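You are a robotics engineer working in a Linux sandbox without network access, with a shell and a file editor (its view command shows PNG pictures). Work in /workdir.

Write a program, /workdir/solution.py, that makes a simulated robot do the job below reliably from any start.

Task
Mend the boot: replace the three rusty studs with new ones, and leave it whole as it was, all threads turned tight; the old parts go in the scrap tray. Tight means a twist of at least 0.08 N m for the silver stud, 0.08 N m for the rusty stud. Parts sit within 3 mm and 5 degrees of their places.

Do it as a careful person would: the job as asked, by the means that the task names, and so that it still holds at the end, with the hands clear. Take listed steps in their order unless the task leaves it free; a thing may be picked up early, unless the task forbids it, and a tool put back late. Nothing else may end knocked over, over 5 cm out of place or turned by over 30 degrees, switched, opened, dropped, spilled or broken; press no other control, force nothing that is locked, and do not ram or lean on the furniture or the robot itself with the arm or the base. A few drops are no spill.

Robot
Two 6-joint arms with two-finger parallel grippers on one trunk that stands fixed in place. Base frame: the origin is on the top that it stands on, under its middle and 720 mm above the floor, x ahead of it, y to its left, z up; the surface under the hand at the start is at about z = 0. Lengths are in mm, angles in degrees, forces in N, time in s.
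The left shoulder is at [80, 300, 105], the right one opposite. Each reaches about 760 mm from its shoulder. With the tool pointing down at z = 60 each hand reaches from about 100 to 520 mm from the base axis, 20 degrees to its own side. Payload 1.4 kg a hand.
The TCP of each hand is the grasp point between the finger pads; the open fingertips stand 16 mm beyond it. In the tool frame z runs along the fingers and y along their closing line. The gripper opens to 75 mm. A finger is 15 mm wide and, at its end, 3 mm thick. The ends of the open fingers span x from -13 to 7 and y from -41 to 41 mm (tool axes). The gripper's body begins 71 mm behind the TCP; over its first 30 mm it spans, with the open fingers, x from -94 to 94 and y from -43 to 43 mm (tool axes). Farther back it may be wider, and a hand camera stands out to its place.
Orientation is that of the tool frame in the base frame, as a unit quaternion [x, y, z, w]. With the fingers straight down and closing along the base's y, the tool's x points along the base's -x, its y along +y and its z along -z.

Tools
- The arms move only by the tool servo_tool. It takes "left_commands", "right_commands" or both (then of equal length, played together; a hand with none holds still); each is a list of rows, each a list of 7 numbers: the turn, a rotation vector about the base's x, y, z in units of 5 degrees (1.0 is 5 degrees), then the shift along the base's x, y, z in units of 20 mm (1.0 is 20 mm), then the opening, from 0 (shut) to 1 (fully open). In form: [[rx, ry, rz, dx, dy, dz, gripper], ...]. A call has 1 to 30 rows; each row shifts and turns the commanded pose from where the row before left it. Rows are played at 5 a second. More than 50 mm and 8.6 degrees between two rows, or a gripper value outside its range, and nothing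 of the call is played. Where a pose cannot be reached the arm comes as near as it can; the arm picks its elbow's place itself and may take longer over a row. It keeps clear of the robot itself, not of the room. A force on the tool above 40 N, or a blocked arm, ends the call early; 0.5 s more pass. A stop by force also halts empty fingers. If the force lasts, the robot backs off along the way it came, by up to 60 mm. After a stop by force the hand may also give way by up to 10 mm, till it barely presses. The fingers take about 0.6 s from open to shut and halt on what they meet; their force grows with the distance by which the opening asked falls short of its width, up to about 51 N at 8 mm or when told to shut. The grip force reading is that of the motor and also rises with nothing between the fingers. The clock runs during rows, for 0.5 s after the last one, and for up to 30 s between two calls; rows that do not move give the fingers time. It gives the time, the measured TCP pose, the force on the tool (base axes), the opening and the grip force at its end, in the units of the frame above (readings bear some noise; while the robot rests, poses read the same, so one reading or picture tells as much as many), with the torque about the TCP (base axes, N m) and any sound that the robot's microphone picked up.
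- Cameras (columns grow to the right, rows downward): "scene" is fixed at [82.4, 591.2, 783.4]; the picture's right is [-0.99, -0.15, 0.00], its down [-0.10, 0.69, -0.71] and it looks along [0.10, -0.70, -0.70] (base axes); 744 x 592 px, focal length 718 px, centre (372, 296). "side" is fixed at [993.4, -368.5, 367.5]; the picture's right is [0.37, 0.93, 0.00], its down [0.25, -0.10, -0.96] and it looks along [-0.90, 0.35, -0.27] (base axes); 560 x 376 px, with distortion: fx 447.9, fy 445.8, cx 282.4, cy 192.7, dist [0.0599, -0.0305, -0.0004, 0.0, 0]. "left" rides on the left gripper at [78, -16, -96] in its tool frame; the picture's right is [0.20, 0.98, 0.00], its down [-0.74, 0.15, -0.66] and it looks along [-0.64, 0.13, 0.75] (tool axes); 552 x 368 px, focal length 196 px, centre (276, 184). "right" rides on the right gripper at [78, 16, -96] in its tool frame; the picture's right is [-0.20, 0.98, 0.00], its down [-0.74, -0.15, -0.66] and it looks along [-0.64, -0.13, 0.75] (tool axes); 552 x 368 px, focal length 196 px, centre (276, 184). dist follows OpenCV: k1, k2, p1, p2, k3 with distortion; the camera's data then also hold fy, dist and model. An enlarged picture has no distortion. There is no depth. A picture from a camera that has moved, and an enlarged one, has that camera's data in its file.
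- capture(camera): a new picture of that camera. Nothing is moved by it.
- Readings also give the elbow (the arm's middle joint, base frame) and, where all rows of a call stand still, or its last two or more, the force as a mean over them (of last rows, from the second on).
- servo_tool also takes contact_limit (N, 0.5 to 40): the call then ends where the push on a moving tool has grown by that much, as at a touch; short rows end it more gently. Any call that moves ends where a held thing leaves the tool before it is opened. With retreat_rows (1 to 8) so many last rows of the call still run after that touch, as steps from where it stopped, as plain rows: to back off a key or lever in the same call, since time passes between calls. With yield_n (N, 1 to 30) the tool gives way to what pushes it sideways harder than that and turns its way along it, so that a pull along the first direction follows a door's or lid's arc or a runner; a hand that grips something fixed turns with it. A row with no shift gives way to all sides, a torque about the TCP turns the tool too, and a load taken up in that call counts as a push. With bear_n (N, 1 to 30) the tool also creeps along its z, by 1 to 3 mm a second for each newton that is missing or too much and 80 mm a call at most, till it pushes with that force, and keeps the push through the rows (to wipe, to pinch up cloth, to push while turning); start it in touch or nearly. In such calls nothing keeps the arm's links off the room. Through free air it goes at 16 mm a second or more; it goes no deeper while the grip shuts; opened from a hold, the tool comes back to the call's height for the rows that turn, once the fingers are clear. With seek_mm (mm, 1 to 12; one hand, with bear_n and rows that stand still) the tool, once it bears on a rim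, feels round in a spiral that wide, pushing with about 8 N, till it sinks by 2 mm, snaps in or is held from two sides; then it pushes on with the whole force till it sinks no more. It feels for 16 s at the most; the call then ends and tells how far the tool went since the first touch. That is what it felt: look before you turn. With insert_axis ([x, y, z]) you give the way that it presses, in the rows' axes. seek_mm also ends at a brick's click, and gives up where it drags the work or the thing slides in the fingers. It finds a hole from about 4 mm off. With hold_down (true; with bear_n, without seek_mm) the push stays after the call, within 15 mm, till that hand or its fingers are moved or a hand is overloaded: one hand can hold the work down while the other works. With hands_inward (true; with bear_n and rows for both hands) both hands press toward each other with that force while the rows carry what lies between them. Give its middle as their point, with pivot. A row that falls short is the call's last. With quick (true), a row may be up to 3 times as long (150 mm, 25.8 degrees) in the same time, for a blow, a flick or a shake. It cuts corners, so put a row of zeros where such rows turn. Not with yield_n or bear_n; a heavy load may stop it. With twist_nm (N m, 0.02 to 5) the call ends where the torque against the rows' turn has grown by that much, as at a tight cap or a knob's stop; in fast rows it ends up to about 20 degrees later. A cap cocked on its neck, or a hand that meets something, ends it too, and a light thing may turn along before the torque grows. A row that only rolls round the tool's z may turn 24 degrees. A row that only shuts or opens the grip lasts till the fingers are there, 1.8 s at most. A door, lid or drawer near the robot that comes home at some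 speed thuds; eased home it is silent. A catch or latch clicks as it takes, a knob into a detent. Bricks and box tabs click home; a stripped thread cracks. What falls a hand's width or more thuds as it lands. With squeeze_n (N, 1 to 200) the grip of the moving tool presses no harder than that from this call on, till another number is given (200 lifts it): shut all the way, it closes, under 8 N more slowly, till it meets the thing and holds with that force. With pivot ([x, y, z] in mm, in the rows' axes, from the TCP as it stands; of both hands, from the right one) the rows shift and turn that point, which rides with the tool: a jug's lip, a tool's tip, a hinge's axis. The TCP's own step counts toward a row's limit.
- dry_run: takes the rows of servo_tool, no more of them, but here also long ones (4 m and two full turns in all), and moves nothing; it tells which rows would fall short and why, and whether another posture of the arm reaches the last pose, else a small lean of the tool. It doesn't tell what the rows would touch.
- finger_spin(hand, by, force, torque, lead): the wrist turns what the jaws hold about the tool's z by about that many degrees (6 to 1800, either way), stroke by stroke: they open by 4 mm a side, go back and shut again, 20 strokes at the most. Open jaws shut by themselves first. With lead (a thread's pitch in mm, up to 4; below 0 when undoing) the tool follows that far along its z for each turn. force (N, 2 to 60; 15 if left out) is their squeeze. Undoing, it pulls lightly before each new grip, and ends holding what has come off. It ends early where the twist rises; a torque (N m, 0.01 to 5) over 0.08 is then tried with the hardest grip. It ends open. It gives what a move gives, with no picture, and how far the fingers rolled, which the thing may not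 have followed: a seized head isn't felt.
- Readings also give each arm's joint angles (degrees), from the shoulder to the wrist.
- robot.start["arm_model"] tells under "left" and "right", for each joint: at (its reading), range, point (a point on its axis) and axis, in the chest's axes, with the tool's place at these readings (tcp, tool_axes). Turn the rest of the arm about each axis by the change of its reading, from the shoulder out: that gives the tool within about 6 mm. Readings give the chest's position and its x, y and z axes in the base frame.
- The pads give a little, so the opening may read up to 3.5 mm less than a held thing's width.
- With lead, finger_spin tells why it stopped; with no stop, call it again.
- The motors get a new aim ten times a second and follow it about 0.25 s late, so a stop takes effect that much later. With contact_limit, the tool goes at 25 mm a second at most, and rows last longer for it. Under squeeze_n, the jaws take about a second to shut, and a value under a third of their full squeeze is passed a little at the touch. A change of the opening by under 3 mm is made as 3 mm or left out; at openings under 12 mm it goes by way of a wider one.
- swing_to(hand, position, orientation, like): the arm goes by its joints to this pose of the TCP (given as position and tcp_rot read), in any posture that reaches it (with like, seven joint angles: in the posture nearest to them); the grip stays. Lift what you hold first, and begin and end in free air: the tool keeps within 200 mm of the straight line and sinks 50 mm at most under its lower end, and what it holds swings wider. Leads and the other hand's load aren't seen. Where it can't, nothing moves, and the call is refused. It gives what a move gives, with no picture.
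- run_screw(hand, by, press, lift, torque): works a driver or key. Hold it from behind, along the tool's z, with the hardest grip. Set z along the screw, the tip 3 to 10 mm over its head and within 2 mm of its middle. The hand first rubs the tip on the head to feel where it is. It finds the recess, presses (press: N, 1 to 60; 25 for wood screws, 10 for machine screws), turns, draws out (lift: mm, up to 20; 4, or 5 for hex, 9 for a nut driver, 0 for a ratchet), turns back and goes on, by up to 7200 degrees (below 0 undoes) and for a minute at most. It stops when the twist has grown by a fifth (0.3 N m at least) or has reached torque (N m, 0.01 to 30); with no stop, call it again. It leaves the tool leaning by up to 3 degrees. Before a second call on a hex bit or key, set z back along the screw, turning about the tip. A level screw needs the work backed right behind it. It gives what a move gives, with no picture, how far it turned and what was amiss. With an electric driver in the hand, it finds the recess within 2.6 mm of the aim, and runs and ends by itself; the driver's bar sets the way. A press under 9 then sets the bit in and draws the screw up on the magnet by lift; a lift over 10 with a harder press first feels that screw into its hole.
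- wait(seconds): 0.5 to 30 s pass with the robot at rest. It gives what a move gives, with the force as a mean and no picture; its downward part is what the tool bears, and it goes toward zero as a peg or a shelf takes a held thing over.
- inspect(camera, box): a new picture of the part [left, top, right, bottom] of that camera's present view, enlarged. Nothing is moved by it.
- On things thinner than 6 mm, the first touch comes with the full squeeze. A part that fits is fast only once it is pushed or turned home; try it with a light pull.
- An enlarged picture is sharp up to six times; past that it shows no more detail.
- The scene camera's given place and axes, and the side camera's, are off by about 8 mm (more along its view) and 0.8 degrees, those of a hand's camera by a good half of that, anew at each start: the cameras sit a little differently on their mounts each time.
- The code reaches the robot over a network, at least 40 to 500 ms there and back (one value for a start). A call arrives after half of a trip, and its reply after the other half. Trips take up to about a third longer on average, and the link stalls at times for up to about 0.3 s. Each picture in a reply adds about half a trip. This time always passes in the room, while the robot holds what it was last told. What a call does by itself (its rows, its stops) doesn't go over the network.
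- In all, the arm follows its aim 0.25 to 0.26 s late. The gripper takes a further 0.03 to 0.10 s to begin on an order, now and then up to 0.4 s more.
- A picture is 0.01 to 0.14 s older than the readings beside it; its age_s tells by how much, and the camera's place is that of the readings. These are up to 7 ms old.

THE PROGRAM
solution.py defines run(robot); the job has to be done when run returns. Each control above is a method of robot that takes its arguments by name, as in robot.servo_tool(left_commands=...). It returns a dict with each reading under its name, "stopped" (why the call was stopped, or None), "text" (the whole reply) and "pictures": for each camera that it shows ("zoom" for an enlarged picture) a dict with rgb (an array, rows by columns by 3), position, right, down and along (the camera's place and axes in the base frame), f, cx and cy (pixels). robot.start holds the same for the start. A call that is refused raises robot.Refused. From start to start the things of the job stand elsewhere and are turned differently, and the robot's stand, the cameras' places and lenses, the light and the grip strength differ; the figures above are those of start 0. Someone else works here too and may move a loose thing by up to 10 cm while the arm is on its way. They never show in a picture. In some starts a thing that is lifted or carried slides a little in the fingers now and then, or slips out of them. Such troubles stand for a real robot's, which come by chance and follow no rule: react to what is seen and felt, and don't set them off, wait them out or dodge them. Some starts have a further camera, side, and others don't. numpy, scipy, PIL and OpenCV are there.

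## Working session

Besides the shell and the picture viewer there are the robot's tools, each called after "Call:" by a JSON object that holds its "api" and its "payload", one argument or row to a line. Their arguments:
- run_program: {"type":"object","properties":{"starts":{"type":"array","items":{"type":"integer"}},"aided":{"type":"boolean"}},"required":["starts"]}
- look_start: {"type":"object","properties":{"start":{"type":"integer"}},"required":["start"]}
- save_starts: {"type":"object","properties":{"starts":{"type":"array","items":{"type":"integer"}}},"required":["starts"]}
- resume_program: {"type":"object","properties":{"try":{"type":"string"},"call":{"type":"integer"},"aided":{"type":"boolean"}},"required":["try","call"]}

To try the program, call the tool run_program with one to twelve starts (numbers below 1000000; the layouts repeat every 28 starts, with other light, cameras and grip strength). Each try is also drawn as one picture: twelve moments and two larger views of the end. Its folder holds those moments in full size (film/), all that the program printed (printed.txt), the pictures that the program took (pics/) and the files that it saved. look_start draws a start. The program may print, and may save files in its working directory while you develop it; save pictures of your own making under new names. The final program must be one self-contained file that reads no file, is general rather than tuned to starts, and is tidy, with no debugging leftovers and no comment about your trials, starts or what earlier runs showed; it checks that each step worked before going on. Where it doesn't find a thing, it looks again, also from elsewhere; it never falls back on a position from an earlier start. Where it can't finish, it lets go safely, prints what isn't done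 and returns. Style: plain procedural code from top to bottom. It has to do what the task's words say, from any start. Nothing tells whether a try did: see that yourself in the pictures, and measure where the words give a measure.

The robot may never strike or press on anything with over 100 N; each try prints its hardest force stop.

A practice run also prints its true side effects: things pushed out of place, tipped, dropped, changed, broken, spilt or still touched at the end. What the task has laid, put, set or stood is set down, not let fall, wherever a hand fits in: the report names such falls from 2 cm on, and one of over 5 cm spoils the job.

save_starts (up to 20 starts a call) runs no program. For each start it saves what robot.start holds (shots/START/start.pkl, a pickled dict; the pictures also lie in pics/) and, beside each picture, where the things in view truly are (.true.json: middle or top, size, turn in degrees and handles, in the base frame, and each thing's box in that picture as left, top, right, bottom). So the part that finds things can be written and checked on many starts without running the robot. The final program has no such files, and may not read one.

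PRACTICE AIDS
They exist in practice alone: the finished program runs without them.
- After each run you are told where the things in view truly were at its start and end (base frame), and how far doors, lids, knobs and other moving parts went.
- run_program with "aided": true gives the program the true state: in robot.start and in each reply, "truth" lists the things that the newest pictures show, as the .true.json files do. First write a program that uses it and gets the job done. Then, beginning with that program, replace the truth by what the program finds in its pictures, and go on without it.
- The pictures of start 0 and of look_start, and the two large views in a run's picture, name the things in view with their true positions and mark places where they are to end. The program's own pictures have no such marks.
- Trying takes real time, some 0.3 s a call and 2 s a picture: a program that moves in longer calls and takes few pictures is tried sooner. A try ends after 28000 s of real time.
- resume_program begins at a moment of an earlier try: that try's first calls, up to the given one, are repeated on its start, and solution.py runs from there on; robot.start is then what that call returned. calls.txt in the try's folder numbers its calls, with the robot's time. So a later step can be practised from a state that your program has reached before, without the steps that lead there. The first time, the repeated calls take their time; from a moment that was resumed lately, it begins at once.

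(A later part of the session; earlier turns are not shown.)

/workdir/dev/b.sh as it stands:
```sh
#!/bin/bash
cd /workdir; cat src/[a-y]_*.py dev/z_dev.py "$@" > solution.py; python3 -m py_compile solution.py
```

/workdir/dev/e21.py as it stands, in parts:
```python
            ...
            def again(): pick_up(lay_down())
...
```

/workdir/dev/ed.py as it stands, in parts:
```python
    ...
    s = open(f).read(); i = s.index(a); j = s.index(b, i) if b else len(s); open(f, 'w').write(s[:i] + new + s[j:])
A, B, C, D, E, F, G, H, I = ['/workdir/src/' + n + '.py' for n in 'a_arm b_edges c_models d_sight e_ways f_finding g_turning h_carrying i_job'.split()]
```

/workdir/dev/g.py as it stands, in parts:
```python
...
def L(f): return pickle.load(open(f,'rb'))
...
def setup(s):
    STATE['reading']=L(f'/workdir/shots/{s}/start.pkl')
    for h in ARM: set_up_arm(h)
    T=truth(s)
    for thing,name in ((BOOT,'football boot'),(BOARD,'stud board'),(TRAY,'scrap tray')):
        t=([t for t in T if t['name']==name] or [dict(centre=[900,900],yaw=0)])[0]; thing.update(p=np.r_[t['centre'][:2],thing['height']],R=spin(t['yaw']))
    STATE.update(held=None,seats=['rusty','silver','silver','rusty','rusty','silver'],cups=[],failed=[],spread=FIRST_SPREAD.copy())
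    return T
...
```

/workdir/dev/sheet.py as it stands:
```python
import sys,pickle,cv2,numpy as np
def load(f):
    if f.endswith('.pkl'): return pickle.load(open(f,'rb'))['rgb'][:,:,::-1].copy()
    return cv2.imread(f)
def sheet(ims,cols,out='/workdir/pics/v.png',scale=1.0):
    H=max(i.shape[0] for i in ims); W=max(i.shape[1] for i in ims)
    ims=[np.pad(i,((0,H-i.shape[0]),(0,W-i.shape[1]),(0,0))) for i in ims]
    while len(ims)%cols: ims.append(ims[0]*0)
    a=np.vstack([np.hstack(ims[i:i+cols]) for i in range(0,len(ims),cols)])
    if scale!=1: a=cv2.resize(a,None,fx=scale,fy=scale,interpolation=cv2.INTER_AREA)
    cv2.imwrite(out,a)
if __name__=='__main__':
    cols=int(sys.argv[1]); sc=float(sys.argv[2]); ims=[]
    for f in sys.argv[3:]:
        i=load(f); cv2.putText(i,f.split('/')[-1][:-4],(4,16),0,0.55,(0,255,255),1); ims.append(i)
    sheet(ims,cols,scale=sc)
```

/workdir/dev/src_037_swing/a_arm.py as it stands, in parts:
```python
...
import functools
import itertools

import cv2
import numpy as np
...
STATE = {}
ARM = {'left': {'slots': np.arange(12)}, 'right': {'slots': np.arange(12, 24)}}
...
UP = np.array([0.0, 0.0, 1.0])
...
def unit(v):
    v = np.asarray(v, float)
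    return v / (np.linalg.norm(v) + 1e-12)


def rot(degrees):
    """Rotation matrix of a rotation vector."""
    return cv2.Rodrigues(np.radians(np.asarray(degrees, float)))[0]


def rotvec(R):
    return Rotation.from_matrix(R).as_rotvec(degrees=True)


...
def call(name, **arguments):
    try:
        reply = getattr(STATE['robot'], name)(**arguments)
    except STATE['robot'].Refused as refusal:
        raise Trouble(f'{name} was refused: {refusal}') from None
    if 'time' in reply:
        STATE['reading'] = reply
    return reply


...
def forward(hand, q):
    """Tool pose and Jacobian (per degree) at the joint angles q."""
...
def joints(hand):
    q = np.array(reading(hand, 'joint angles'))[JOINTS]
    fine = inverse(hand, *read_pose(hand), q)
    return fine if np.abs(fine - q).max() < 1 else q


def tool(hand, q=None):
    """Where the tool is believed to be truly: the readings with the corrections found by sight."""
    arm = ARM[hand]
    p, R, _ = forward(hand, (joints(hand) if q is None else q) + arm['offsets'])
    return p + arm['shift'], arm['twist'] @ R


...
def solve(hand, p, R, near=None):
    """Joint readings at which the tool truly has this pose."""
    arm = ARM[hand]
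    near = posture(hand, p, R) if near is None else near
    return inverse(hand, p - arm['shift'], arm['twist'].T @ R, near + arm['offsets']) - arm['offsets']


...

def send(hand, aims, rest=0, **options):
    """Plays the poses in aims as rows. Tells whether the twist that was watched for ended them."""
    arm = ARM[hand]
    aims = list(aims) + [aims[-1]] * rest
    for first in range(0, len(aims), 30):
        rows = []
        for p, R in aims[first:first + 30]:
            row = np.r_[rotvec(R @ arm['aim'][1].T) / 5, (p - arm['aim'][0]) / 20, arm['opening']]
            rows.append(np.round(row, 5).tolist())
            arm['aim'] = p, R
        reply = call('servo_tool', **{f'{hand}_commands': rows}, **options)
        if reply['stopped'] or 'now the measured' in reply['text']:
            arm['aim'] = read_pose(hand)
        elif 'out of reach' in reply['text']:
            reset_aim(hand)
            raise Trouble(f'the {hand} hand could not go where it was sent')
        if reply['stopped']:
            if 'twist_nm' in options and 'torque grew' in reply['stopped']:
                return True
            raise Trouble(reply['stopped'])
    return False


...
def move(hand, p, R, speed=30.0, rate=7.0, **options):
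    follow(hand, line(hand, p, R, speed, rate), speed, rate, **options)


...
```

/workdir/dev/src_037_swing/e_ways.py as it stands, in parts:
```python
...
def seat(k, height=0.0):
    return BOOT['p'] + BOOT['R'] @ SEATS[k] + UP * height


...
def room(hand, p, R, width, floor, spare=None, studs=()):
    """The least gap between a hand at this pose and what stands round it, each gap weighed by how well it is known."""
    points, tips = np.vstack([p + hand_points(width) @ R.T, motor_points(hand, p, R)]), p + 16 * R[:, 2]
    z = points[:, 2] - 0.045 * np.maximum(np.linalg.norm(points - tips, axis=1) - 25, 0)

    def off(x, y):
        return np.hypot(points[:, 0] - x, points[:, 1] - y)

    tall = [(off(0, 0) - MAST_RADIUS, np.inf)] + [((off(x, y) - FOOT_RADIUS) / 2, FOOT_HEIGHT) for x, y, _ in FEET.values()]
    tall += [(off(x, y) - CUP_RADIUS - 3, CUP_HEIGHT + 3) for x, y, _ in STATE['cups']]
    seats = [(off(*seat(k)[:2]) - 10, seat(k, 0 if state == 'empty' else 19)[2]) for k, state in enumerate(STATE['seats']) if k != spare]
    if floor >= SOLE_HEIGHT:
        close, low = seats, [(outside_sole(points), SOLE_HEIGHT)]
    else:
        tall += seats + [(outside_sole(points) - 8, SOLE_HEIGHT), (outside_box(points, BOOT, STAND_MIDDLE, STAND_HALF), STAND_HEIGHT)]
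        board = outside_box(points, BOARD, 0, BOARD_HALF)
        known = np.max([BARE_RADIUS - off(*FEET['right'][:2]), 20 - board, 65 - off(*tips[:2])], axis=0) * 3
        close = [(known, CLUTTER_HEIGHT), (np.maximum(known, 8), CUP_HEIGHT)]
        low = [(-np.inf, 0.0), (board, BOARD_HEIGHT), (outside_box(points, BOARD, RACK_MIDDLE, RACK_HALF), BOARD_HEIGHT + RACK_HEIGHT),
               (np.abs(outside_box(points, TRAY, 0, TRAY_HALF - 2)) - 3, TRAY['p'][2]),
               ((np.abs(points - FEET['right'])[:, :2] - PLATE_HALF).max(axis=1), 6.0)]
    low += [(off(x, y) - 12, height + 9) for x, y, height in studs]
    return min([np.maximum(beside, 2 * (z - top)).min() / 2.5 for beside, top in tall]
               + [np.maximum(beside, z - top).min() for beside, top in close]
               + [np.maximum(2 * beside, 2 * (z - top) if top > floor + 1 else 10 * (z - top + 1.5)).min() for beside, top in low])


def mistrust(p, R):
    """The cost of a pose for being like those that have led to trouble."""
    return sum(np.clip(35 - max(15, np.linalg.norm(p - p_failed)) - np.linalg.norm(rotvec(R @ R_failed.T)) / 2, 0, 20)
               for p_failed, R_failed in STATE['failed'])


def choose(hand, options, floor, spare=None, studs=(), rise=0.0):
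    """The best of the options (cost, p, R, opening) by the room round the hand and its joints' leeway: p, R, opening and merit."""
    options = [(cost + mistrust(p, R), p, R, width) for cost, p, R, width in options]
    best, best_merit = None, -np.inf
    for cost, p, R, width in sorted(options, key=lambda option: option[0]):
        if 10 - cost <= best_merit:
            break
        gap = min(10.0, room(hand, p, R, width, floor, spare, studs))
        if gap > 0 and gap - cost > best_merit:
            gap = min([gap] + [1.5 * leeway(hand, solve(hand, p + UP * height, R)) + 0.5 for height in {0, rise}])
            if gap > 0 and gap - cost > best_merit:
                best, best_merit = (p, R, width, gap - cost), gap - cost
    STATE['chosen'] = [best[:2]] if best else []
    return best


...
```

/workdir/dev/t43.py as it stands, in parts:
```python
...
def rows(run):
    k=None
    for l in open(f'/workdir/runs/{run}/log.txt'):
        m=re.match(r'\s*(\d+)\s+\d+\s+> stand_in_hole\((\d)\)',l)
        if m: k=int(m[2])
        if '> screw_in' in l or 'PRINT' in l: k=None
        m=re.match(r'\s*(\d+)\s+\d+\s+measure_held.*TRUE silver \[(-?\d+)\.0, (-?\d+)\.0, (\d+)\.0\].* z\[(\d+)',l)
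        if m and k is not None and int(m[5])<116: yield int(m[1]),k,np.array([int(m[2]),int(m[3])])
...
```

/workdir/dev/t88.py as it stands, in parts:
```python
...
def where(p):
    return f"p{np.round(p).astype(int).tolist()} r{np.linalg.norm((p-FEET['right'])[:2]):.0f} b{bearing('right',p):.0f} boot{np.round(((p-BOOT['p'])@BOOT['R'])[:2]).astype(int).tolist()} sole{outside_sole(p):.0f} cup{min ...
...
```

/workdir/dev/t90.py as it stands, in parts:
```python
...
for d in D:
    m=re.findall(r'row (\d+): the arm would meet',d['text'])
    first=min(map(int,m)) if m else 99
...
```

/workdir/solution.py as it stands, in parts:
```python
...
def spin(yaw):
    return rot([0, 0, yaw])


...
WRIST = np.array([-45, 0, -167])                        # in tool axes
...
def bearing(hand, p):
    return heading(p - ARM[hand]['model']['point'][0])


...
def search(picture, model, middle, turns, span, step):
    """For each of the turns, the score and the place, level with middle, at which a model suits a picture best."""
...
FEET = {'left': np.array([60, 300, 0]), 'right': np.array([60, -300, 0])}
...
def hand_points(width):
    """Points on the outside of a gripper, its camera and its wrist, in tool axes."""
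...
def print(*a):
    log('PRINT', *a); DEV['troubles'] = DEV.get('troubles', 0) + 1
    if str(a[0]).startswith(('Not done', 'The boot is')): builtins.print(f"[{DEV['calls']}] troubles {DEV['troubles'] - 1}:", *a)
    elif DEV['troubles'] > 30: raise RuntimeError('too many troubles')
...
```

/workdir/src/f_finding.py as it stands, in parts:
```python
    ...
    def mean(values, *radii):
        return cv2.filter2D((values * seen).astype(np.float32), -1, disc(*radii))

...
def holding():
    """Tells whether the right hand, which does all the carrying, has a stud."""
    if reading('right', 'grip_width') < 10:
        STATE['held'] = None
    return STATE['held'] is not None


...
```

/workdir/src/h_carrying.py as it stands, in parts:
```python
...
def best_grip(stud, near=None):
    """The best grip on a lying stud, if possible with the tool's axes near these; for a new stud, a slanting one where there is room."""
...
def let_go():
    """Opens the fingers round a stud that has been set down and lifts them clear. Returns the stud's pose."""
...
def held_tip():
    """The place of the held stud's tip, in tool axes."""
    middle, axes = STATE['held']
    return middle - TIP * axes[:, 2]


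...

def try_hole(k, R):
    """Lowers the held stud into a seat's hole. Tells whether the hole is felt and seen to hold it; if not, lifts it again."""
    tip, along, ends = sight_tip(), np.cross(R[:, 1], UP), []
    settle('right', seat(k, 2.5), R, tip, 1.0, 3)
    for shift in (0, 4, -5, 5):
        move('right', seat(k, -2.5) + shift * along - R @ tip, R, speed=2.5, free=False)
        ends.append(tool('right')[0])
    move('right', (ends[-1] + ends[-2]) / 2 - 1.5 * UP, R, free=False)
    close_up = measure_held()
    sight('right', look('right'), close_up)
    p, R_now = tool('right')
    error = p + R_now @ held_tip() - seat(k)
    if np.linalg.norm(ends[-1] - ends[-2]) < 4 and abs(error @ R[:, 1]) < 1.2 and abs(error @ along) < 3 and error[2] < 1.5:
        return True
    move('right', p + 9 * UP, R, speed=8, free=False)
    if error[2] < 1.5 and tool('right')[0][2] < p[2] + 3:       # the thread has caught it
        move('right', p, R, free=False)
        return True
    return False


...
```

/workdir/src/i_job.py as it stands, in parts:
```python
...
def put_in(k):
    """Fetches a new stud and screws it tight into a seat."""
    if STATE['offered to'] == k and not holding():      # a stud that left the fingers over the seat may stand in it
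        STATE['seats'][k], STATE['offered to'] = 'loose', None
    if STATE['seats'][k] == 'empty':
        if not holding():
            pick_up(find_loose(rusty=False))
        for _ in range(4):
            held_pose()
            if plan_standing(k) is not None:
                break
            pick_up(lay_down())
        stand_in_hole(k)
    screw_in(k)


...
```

```bash
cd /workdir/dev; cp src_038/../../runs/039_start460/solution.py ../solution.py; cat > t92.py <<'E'
from g import *
import re,collections
setup(0)
D=[d for f in glob.glob('/workdir/runs/041*/probe.pkl') for d in L(f)]
print(collections.Counter(re.sub(r'(\d+, )+','',re.sub(r'(?<=[a-z] )[\d.]+(?=[: ])','N',d['text']))[30:95].lstrip('0123456789 ') for d in D).most_common(3))
S=[]   # label, p, R, q
for d in D:
    m=re.search(r'row (\d+): the arm would meet',d['text'])
    if not m and 'every row' not in d['text']: continue
    k=int(m[1])-d['n'] if m else 99
    if k<=0: continue
    for i,(p,q) in enumerate(zip(d['ps'],d['qs'])):
        if k-5<=i<=k or (not m and i>=len(d['ps'])-3): S.append((i==k,p,d['R'],q,d['lean']))
y=np.array([s[0] for s in S]); print(len(S),y.sum())
H=hand_points(31)
P=np.array([(s[1]+H@s[2].T-FEET['right'])@spin(bearing('right',s[1]+s[2]@WRIST)) for s in S]).astype(np.float32)
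pickle.dump((S,P),open('/tmp/S.pkl','wb'))
gap=np.where(P[...,2]<170,np.hypot(P[...,0],P[...,1]),999).min(1)
print('gap at first contact pct',np.percentile(gap[y],[1,10,25,50,75,90,99,100]).round())
i=np.where(P[...,2]<170,np.hypot(P[...,0],P[...,1]),999).argmin(1); near=P[np.arange(len(P)),i]
for lo in range(60,125,10):
    s=y&(gap>=lo)&(gap<lo+10)
    if s.any(): print(lo,s.sum(),'ok',(~y&(gap>=lo)&(gap<lo+10)).sum(),'near(J1 frame)',np.median(near[s],0).round(),'tool pt',np.median(H[i[s]],0).round(),'lean',np.median([S[j][4] for j in np.where(s)[0]]),'q',np.median(np.abs([S[j][3] for j in np.where(s)[0]]),0).round())
E
python t92.py
```

```text
[("ow 29 (row N: the arm would meet the robot's body; short by N mm ", 1216), ('', 156), ("ow N (row N: the arm would meet the robot's body; short by N mm a", 115)]
8827 1419
gap at first contact pct [  8.  37.  49.  56.  63.  80. 103. 112.]
60 256 ok 1492 near(J1 frame) [ 60.   2. 110.] tool pt [-16.  12. -68.] lean -12.0 q [ 42.  26. 147.  70.  90.  77.]
70 92 ok 1570 near(J1 frame) [ 69. -11.  95.] tool pt [  6.  32. -68.] lean -36.0 q [ 74.  15. 146.  66. 100.  45.]
80 67 ok 1319 near(J1 frame) [79.  2. 91.] tool pt [ -1. -34. -68.] lean -36.0 q [ 80.  13. 145.  64.  86.  49.]
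90 48 ok 692 near(J1 frame) [87. 21. 76.] tool pt [ -7. -43. -68.] lean -38.0 q [ 89.  10. 147.  62.  60.  55.]
100 26 ok 345 near(J1 frame) [100.  14.  53.] tool pt [-59. -20. -68.] lean -38.0 q [ 97.   9. 148.  57.  62.  67.]
110 1 ok 239 near(J1 frame) [ 86. -71. 167.] tool pt [ 85.  34. -95.] lean -46.0 q [ 91.  13. 136.  68. 119.  33.]
```

```bash
cd /workdir/dev; cat > t93.py <<'E'
from g import *
setup(0)
S,_=L('/tmp/S.pkl'); y=np.array([s[0] for s in S]); H=hand_points(31)
W=np.array([s[1]+H@s[2].T-FEET['right'] for s in S]).astype(np.float32)
gap=np.where(W[...,2]<170,np.hypot(W[...,0],W[...,1]),999).min(1)
k=gap>68; W,y,gap=W[k],y[k],gap[k]; S=[s for s,f in zip(S,k) if f]; print(len(y),y.sum())
res=[]
for hy in range(0,121,15):
  for cx in (-20,0,20):
    for top in (20,50,80,110,140,170):
        d=np.sqrt((W[...,0]-cx)**2+np.maximum(np.abs(W[...,1])-hy,0)**2+np.maximum(W[...,2]-top,0)**2).min(1)
        t=np.percentile(d[y],97); res.append(((d[~y]<t).mean().round(3),hy,cx,top,t.round(),d[y].max().round(),np.percentile(d[y],10).round()))
for r in sorted(res)[:6]: print(*r)
print('plain', (gap[~y]<np.percentile(gap[y],97)).mean())
w=np.array([s[1]+s[2]@WRIST-FEET['right'] for s in S]); 
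print('bad: |bearing| pct',np.percentile(np.abs(np.degrees(np.arctan2(w[y,1],w[y,0]))),[0,10,50,90,100]).round(),'wr',np.percentile(np.hypot(*w[y,:2].T),[0,10,50,90,100]).round(),'wz',np.percentile(w[y,2],[0,10,50,90,100]).round())
E
python t93.py
```

```text
4903 253
0.361 45 -20 170 71.0 85.0 37.0
0.385 60 0 170 50.0 65.0 19.0
0.415 60 -20 170 67.0 82.0 25.0
0.424 30 -20 170 82.0 96.0 47.0
0.425 30 -20 140 83.0 96.0 54.0
0.452 0 -20 20 118.0 134.0 93.0
plain 0.867741935483871
bad: |bearing| pct [  1.  22.  81. 103. 121.] wr [107. 121. 159. 205. 227.] wz [ 92. 114. 159. 214. 251.]
```

```bash
cd /workdir; cat dev/ed.py | head -12; cat > dev/p13.py <<'E'
import sys; sys.path.insert(0, '/workdir/dev')
def sub(f, a, b):
    f = '/workdir/src/' + f; s = open(f).read(); assert s.count(a) == 1, (f, a, s.count(a)); open(f, 'w').write(s.replace(a, b))
sub('a_arm.py', "import itertools\n", "import itertools\nimport re\n")
sub('a_arm.py', "    if 'time' in reply:", "    if 'right_position' in reply:")
sub('a_arm.py', '''def send(hand, aims, rest=0, **options):''', '''def as_rows(hand, aims):
    """The rows that take a hand's aim through these poses."""
    return [np.round(np.r_[rotvec(R @ R0.T) / 5, (p - p0) / 20, ARM[hand]['opening']], 5).tolist()
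            for (p0, R0), (p, R) in zip([ARM[hand]['aim']] + aims, aims)]


def send(hand, aims, rest=0, **options):''')
sub('a_arm.py', '''        rows = []
        for p, R in aims[first:first + 30]:
            row = np.r_[rotvec(R @ arm['aim'][1].T) / 5, (p - arm['aim'][0]) / 20, arm['opening']]
            rows.append(np.round(row, 5).tolist())
            arm['aim'] = p, R
        reply = call('servo_tool', **{f'{hand}_commands': rows}, **options)
''', '''        part = aims[first:first + 30]
        reply = call('servo_tool', **{f'{hand}_commands': as_rows(hand, part)}, **options)
        arm['aim'] = part[-1]
''')
sub('e_ways.py', '''def mistrust(p, R):''', '''def body_room(hand, p, R):
    """The weighed gap between the arm and the robot's own body at a pose, from a dry run that goes on toward the arm's foot."""
    if np.linalg.norm((p + R @ WRIST - FEET[hand])[:2]) > 240:
        return np.inf
    way = [forward(hand, q)[:2] for q in np.linspace(joints(hand), solve(hand, p, R), 9)[1:]]
    beyond = [(way[-1][0] + step * unit(unit(FEET[hand] - p) - UP), way[-1][1]) for step in (6, 12, 18, 24)]
    text = call('dry_run', **{f'{hand}_commands': as_rows(hand, way + beyond)})['text']
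    short = re.search(r'fall short: row ([\\d, ]+).*would meet', text)
    steps = [int(row) - len(way) for row in short[1].split(',')] if short else []
    return min((step ** 2 / 3 for step in steps if step >= 0), default=np.inf)


def mistrust(p, R):''')
sub('e_ways.py', '''for height in {0, rise}])
            if gap > 0 and gap - cost > best_merit:
                best, best_merit = (p, R, width, gap - cost), gap - cost
''', '''for height in {0, rise}])
        if gap > 0 and gap - cost > best_merit:
            gap = min(gap, body_room(hand, p, R))
        if gap > 0 and gap - cost > best_merit:
            best, best_merit = (p, R, width, gap - cost), gap - cost
''')
E
python dev/p13.py
python - <<'E'
import pickle,glob,re,collections
D=[d for f in glob.glob('/workdir/runs/041*/probe.pkl') for d in pickle.load(open(f,'rb'))]
c=collections.Counter()
for d in D:
    m=re.search(r'fall short: row ([\d, ]+).*would meet',d['text'])
    c[(bool(m),'would meet' in d['text'], m and len([int(r) for r in m[1].split(',')])>10)]+=1
print(c); print([d['text'] for d in D if 'would meet' in d['text']][3]); print({d['text'][:200] for d in D if 'would meet' not in d['text']}.__len__())
E
cd runs/039_start462; sed -n '755,790p' calls.txt | awk '{printf "%s:%s:%s ", $1, int($2), substr($4,1,3)}'; ls film; ls pics | grep png | tail -45 | tr '\n' ' '
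```

```text
def sub(f, a, b, n=1):
    s = open(f).read(); assert s.count(a) >= 1, (f, a); open(f, 'w').write(s.replace(a, b) if n == 0 else s.replace(a, b, n))
def cut(f, a, b, new):
    s = open(f).read(); i = s.index(a); j = s.index(b, i) if b else len(s); open(f, 'w').write(s[:i] + new + s[j:])
A, B, C, D, E, F, G, H, I = ['/workdir/src/' + n + '.py' for n in 'a_arm b_edges c_models d_sight e_ways f_finding g_turning h_carrying i_job'.split()]
Counter({(True, True, False): 1297, (True, True, True): 347, (False, False, None): 156})
right hand would fall short: row 27, 28, 29 (row 27: the arm would meet the robot's body; short by 10.0 mm and 0.0 degrees; no clear posture reaches the last pose from here; it does with the tool turned by [-15.0, 23.0, 12.0] degrees about the base axes)
1
755:1378:ins 756:1380:ser 757:1381:ser 758:1383:ser 759:1384:ser 760:1386:ser 761:1386:ins 762:1392:ser 763:1392:cap 764:1392:ins 765:1396:ser 766:1397:swi 767:1397:ins 768:1397:cap 769:1399:ser 770:1399:ins 771:1400:cap 772:1401:ser 773:1401:ins 774:1402:cap 775:1403:ser 776:1405:ser 777:1406:ser 778:1408:ser 779:1410:ser 780:1411:swi 781:1413:ser 782:1414:swi 783:1416:ser 784:1417:ser 785:1419:ser 786:1419:cap 787:1421:ser 788:1423:ser 789:1423:cap 790:1423:ins 00_0s.png
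01_56s.png
02_102s.png
03_146s.png
04_242s.png
05_377s.png
06_578s.png
07_752s.png
08_934s.png
09_1094s.png
10_1351s.png
11_1590s.png
764_zoom.png 766_right.png 767_zoom.png 777_zoom.png 780_zoom.png 783_right.png 784_zoom.png 786_right.png 787_zoom.png 790_zoom.png 792_zoom.png 798_zoom.png 801_right.png 802_zoom.png 811_zoom.png 814_zoom.png 816_zoom.png 822_zoom.png 824_right.png 825_zoom.png 828_zoom.png 829_right.png 831_zoom.png 832_right.png 834_zoom.png 835_right.png 847_right.png 851_right.png 852_zoom.png 856_right.png 862_right.png 867_right.png 874_right.png 879_right.png 884_right.png 890_right.png 895_right.png 900_right.png 906_right.png 911_right.png 916_right.png 921_right.png 931_right.png 932_zoom.png 934_right.png 
```

```bash
cd /workdir/runs/039_start462/pics; python /workdir/dev/sheet.py 3 0.7 824_right.png 829_right.png 832_right.png 834_zoom.png 835_right.png 847_right.png; for n in 824 829 832 835 847; do python -c "
import json;d=json.load(open('${n}_right.json'));print($n,d['position'],d['along'])"; done; cd ../../039_start466; awk '{printf "%s", substr($4,1,1)}' calls.txt | cut -c470-520; awk '{printf "%s", substr($4,1,2)=="sw"?"W":substr($4,1,1)}' calls.txt | cut -c480-510,700-760
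```

```text
824 [79.7, -136.3, 275.8] [0.3308, 0.6109, -0.7192]
829 [135.7, -177.8, 163.2] [-0.0894, 0.9947, 0.0515]
832 [138.8, -173.7, 139.9] [-0.0882, 0.9899, 0.1112]
835 [138.0, -172.7, 135.7] [-0.0895, 0.9941, 0.0606]
847 [79.4, -134.1, 275.6] [0.3286, 0.6152, -0.7165]
sisisssssiscisssssssssisssisisssssiscisicsicsicssss
scisssssssssissWisisssssiscisiccsicsicssssssssicsicsicsscisWsssssssissisisssssiscisicsicsics
```

View /workdir/pics/v.png

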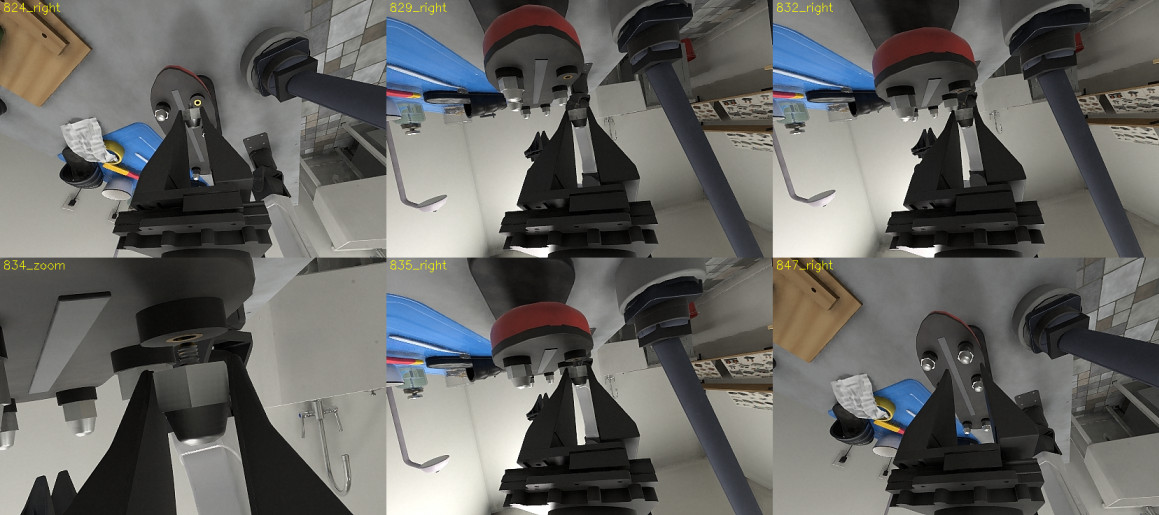

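```bash
cd /workdir; cat > dev/p14.py <<'E'
def sub(f, a, b):
    f = '/workdir/src/' + f; s = open(f).read(); assert s.count(a) == 1, (f, a, s.count(a)); open(f, 'w').write(s.replace(a, b))
sub('h_carrying.py', '''def try_hole(k, R):''', '''def caught(k, R):
    """Lifts the held stud a little. Tells whether a seat's thread holds it back, and then eases the pull again."""
    p, R_now = tool('right')
    error = p + R_now @ held_tip() - seat(k)
    move('right', p + 9 * UP, R, speed=8, free=False)
    if error[2] < 1.5 and np.linalg.norm(error) < 12 and tool('right')[0][2] < p[2] + 3:
        move('right', p, R, free=False)
        return True
    return False


def try_hole(k, R):''')
sub('h_carrying.py', '''    if np.linalg.norm(ends[-1] - ends[-2]) < 4 and abs(error @ R[:, 1]) < 1.2 and abs(error @ along) < 3 and error[2] < 1.5:
        return True
    move('right', p + 9 * UP, R, speed=8, free=False)
    if error[2] < 1.5 and tool('right')[0][2] < p[2] + 3:       # the thread has caught it
        move('right', p, R, free=False)
        return True
    return False
''', '''    held_in = np.linalg.norm(ends[-1] - ends[-2]) < 4 and abs(error @ R[:, 1]) < 1.2 and abs(error @ along) < 3 and error[2] < 1.5
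    return held_in or caught(k, R)
''')
sub('i_job.py', '''    if STATE['offered to'] == k and not holding():      # a stud that left the fingers over the seat may stand in it
        STATE['seats'][k], STATE['offered to'] = 'loose', None
''', '''    if STATE['offered to'] == k and (not holding() or caught(k, tool('right')[1])):     # the stud may stand in the seat already
        if holding():
            let_go()
        STATE['seats'][k], STATE['offered to'] = 'loose', None
''')
E
python dev/p14.py
W=175 dev/l.sh 040_start467 742 749 | tail -6; echo ...; W=175 dev/l.sh 040_start467 1352 1366 | tail -14; grep cups runs/040_start467/log.txt | tail -2 | sed -E 's/ +/ /g'
```

```text
748 measure_held() = pic ([-1.1,0.1,12.4],<y-181 z[1,0,0.04]>) world ([200.3,-295.1,50.3],<y-249 z[-0.36,0.93,-0.04]>)TRUE silver [208,-297,51] yaw-160.0 tilt90 z[42,60] 
748 plan_standing(3) 
748 > lay_down()
749 STOP stopped in row 5 (right hand): the held thing left the tool; the commanded pose is now the measured one
749 SOUND ['heard: thud']
749 PRINT put_in: stopped in row 5 (right hand): the held thing left the tool; the commanded pose is now the measured one
...
1357 > pick_up
1357 plan_grip = ([169.3,-231,21.5],<y90 z[-0.21,0,-0.98]>,38) 
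1359 go_over([169.3,-231,61.5],<y90 z[-0.21,0,-0.98]>) -> r [166.9,-229.5,61] <y-270 z[-0.21,0,-0.98]> F[-1.1,0.1,0.4] w37.8
1360 lying_stud = {p=[166.3,-236,9.5] R=<y-179 z[-1,-0.01,-0.05]> q0.12 high=-7.19 rFalse} TRUE none 
1360 plan_grip = ([169.3,-231,21.5],<y90 z[-0.21,0,-0.98]>,38) 
1361 move([169.3,-231,41.5],<y90 z[-0.21,0,-0.98]>) -> r [170,-231.8,41.9] <y90 z[-0.21,0,-0.98]> F[0.3,0.5,2.1] w37.8
1362 lying_stud = {p=[156.9,-243,8.4] R=<y-177 z[-0.99,-0.05,-0.15]> q0.05 high=-8.74 rFalse} TRUE none 
1362 plan_grip = ([169.3,-231,21.5],<y90 z[-0.21,0,-0.98]>,38) 
1364 move([169.3,-231,35.5],<y90 z[-0.21,0,-0.98]>) -> r [169.1,-230.8,35.3] <y90 z[-0.21,0,-0.98]> F[0.2,-0.8,2.1] w37.8
1365 move([169.3,-231,21.5],<y90 z[-0.21,0,-0.98]>) -> r [169.9,-231.9,26.8] <y89 z[-0.21,0,-0.98]> F[-0.8,1.4,7.6] w37.5
1366 move([169.3,-231,19.5],<y90 z[-0.21,0,-0.98]>) -> r [169.5,-231.2,26.8] <y90 z[-0.21,0,-0.98]> F[0.7,-0.1,9.7] w37.5
1366 PRINT put_in: the fingers did not get round a stud
1366 > put_in(4)
1366 > find_loose()
1874 3411 cups ([474.9,159.1,99.8], [255.1,-516.1,95.8])
1882 3425 cups ([474.9,159.1,99.8], [255.1,-515.6,94.2])
```

```bash
cd /workdir; grep -E "TRUE silver \[22[5-7], ?-49" runs/040_start467/log.txt | sed -E 's/ +/ /g; s/TRUE.*//' | cut -c1-130 | sed -n '1,4p;$p'; cat > dev/t94.py <<'E'
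from g import *
setup(19); body_room=lambda *a: np.inf
STATE['cups']=[np.array([255.1,-516.,95.])]
rng=np.random.default_rng(0)
for d in (41,44,48,53):
    n=0; m=[]
    for a in range(0,360,30):
        p=STATE['cups'][0]*[1,1,0]+spin(a)@[d,0,9]
        g=best_grip(dict(p=p,R=spin(a+90+rng.uniform(-25,25))@rot([0,90,0]),drift=np.zeros(3),rusty=False,neighbours=[]))
        m.append('#' if g else '.')
    print(d,''.join(m))
E
cd dev; python t94.py; cp ../src/e_ways.py /tmp/e_ways.bak
sed -i "s/tall += \[(off(x, y) - CUP_RADIUS - 3, CUP_HEIGHT + 3) for x, y, _ in STATE\['cups'\]\]/tall += [(off(x, y) - np.interp(z, [0, CUP_HEIGHT], [CUP_FOOT, CUP_RADIUS]) - 3, CUP_HEIGHT + 3) for x, y, _ in STATE['cups']]/" ../src/e_ways.py; diff /tmp/e_ways.bak ../src/e_ways.py | wc -l; python t94.py
```

```text
41 ............
4Traceback (most recent call last):
  File "/workdir/src/a_arm.py", line 76, in call
    reply = getattr(STATE['robot'], name)(**arguments)
                    ~~~~~^^^^^^^^^
KeyError: 'robot'

During handling of the above exception, another exception occurred:

Traceback (most recent call last):
  File "/workdir/dev/t94.py", line 9, in <module>
    g=best_grip(dict(p=p,R=spin(a+90+rng.uniform(-25,25))@rot([0,90,0]),drift=np.zeros(3),rusty=False,neighbours=[]))
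  File "/workdir/src/h_carrying.py", line 46, in best_grip
    return choose('right', options, floor, studs=stud['neighbours'], rise=20) or choose('right', options, floor, rise=10)
           ~~~~~~^^^^^^^^^^^^^^^^^^^^^^^^^^^^^^^^^^^^^^^^^^^^^^^^^^^^^^^^^^^^
  File "/workdir/src/e_ways.py", line 117, in choose
    gap = min(gap, body_room(hand, p, R))
                   ~~~~~~~~~^^^^^^^^^^^^
  File "/workdir/src/e_ways.py", line 94, in body_room
    text = call('dry_run', **{f'{hand}_commands': as_rows(hand, way + beyond)})['text']
           ~~~~^^^^^^^^^^^^^^^^^^^^^^^^^^^^^^^^^^^^^^^^^^^^^^^^^^^^^^^^^^^^^^^^
  File "/workdir/src/a_arm.py", line 77, in call
    except STATE['robot'].Refused as refusal:
           ~~~~~^^^^^^^^^
KeyError: 'robot'
Traceback (most recent call last):
  File "/workdir/src/a_arm.py", line 76, in call
    reply = getattr(STATE['robot'], name)(**arguments)
                    ~~~~~^^^^^^^^^
KeyError: 'robot'

During handling of the above exception, another exception occurred:

Traceback (most recent call last):
  File "/workdir/dev/t94.py", line 9, in <module>
    g=best_grip(dict(p=p,R=spin(a+90+rng.uniform(-25,25))@rot([0,90,0]),drift=np.zeros(3),rusty=False,neighbours=[]))
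  File "/workdir/src/h_carrying.py", line 46, in best_grip
    return choose('right', options, floor, studs=stud['neighbours'], rise=20) or choose('right', options, floor, rise=10)
           ~~~~~~^^^^^^^^^^^^^^^^^^^^^^^^^^^^^^^^^^^^^^^^^^^^^^^^^^^^^^^^^^^^
  File "/workdir/src/e_ways.py", line 117, in choose
    gap = min(gap, body_room(hand, p, R))
                   ~~~~~~~~~^^^^^^^^^^^^
  File "/workdir/src/e_ways.py", line 94, in body_room
    text = call('dry_run', **{f'{hand}_commands': as_rows(hand, way + beyond)})['text']
           ~~~~^^^^^^^^^^^^^^^^^^^^^^^^^^^^^^^^^^^^^^^^^^^^^^^^^^^^^^^^^^^^^^^^
  File "/workdir/src/a_arm.py", line 77, in call
    except STATE['robot'].Refused as refusal:
           ~~~~~^^^^^^^^^
KeyError: 'robot'
```

```bash
cd /workdir; echo "body_room=lambda *a: np.inf" >> dev/g.py; awk '$1>749' runs/040_start467/log.txt | grep lying_stud | grep -E "TRUE silver \[2[0-4][0-9](\.0)?, ?-[45][0-9][0-9]" | sed -E 's/ +/ /g; s/R=<[^>]*>//; s/lying_stud\([^)]*\)//; s/yaw.*//' | cut -c1-150 | sed -n '1,3p;$p'; cd dev; cp ../src/e_ways.py /tmp/e_new.py; cp /tmp/e_ways.bak ../src/e_ways.py; python t94.py | tr '\n' ' '; echo; cp /tmp/e_new.py ../src/e_ways.py; python t94.py | tr '\n' ' '
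```

```text
 753 1313  = {p=[218.3,-484.9,13.8]  quality=0.43 high=4.31 rusty=False} TRUE silver [226.0, -496.0, 10.0] 
 756 1320  = {p=[221.5,-490.7,10.7]  quality=0.54 high=1.28 rusty=False} TRUE silver [226.0, -496.0, 10.0] 
 921 1614  = {p=[217.8,-486.7,15.3]  quality=0.44 high=5.86 rusty=False} TRUE silver [226.0, -496.0, 10.0] 
1723 3126  = {p=[219.9,-491.6,10.9]  quality=0.52 high=1.44 rusty=False} TRUE silver [226.0, -496.0, 10.0] 
41 ............ 44 ...#........ 48 ..##........ 53 .###.##..... 
41 ..##........ 44 ..##.#...... 48 ..##.#...... 53 .#######.... 
```

```bash
cd /workdir; dev/b.sh; cp -r src dev/src_042
```

```text
(no output)
```

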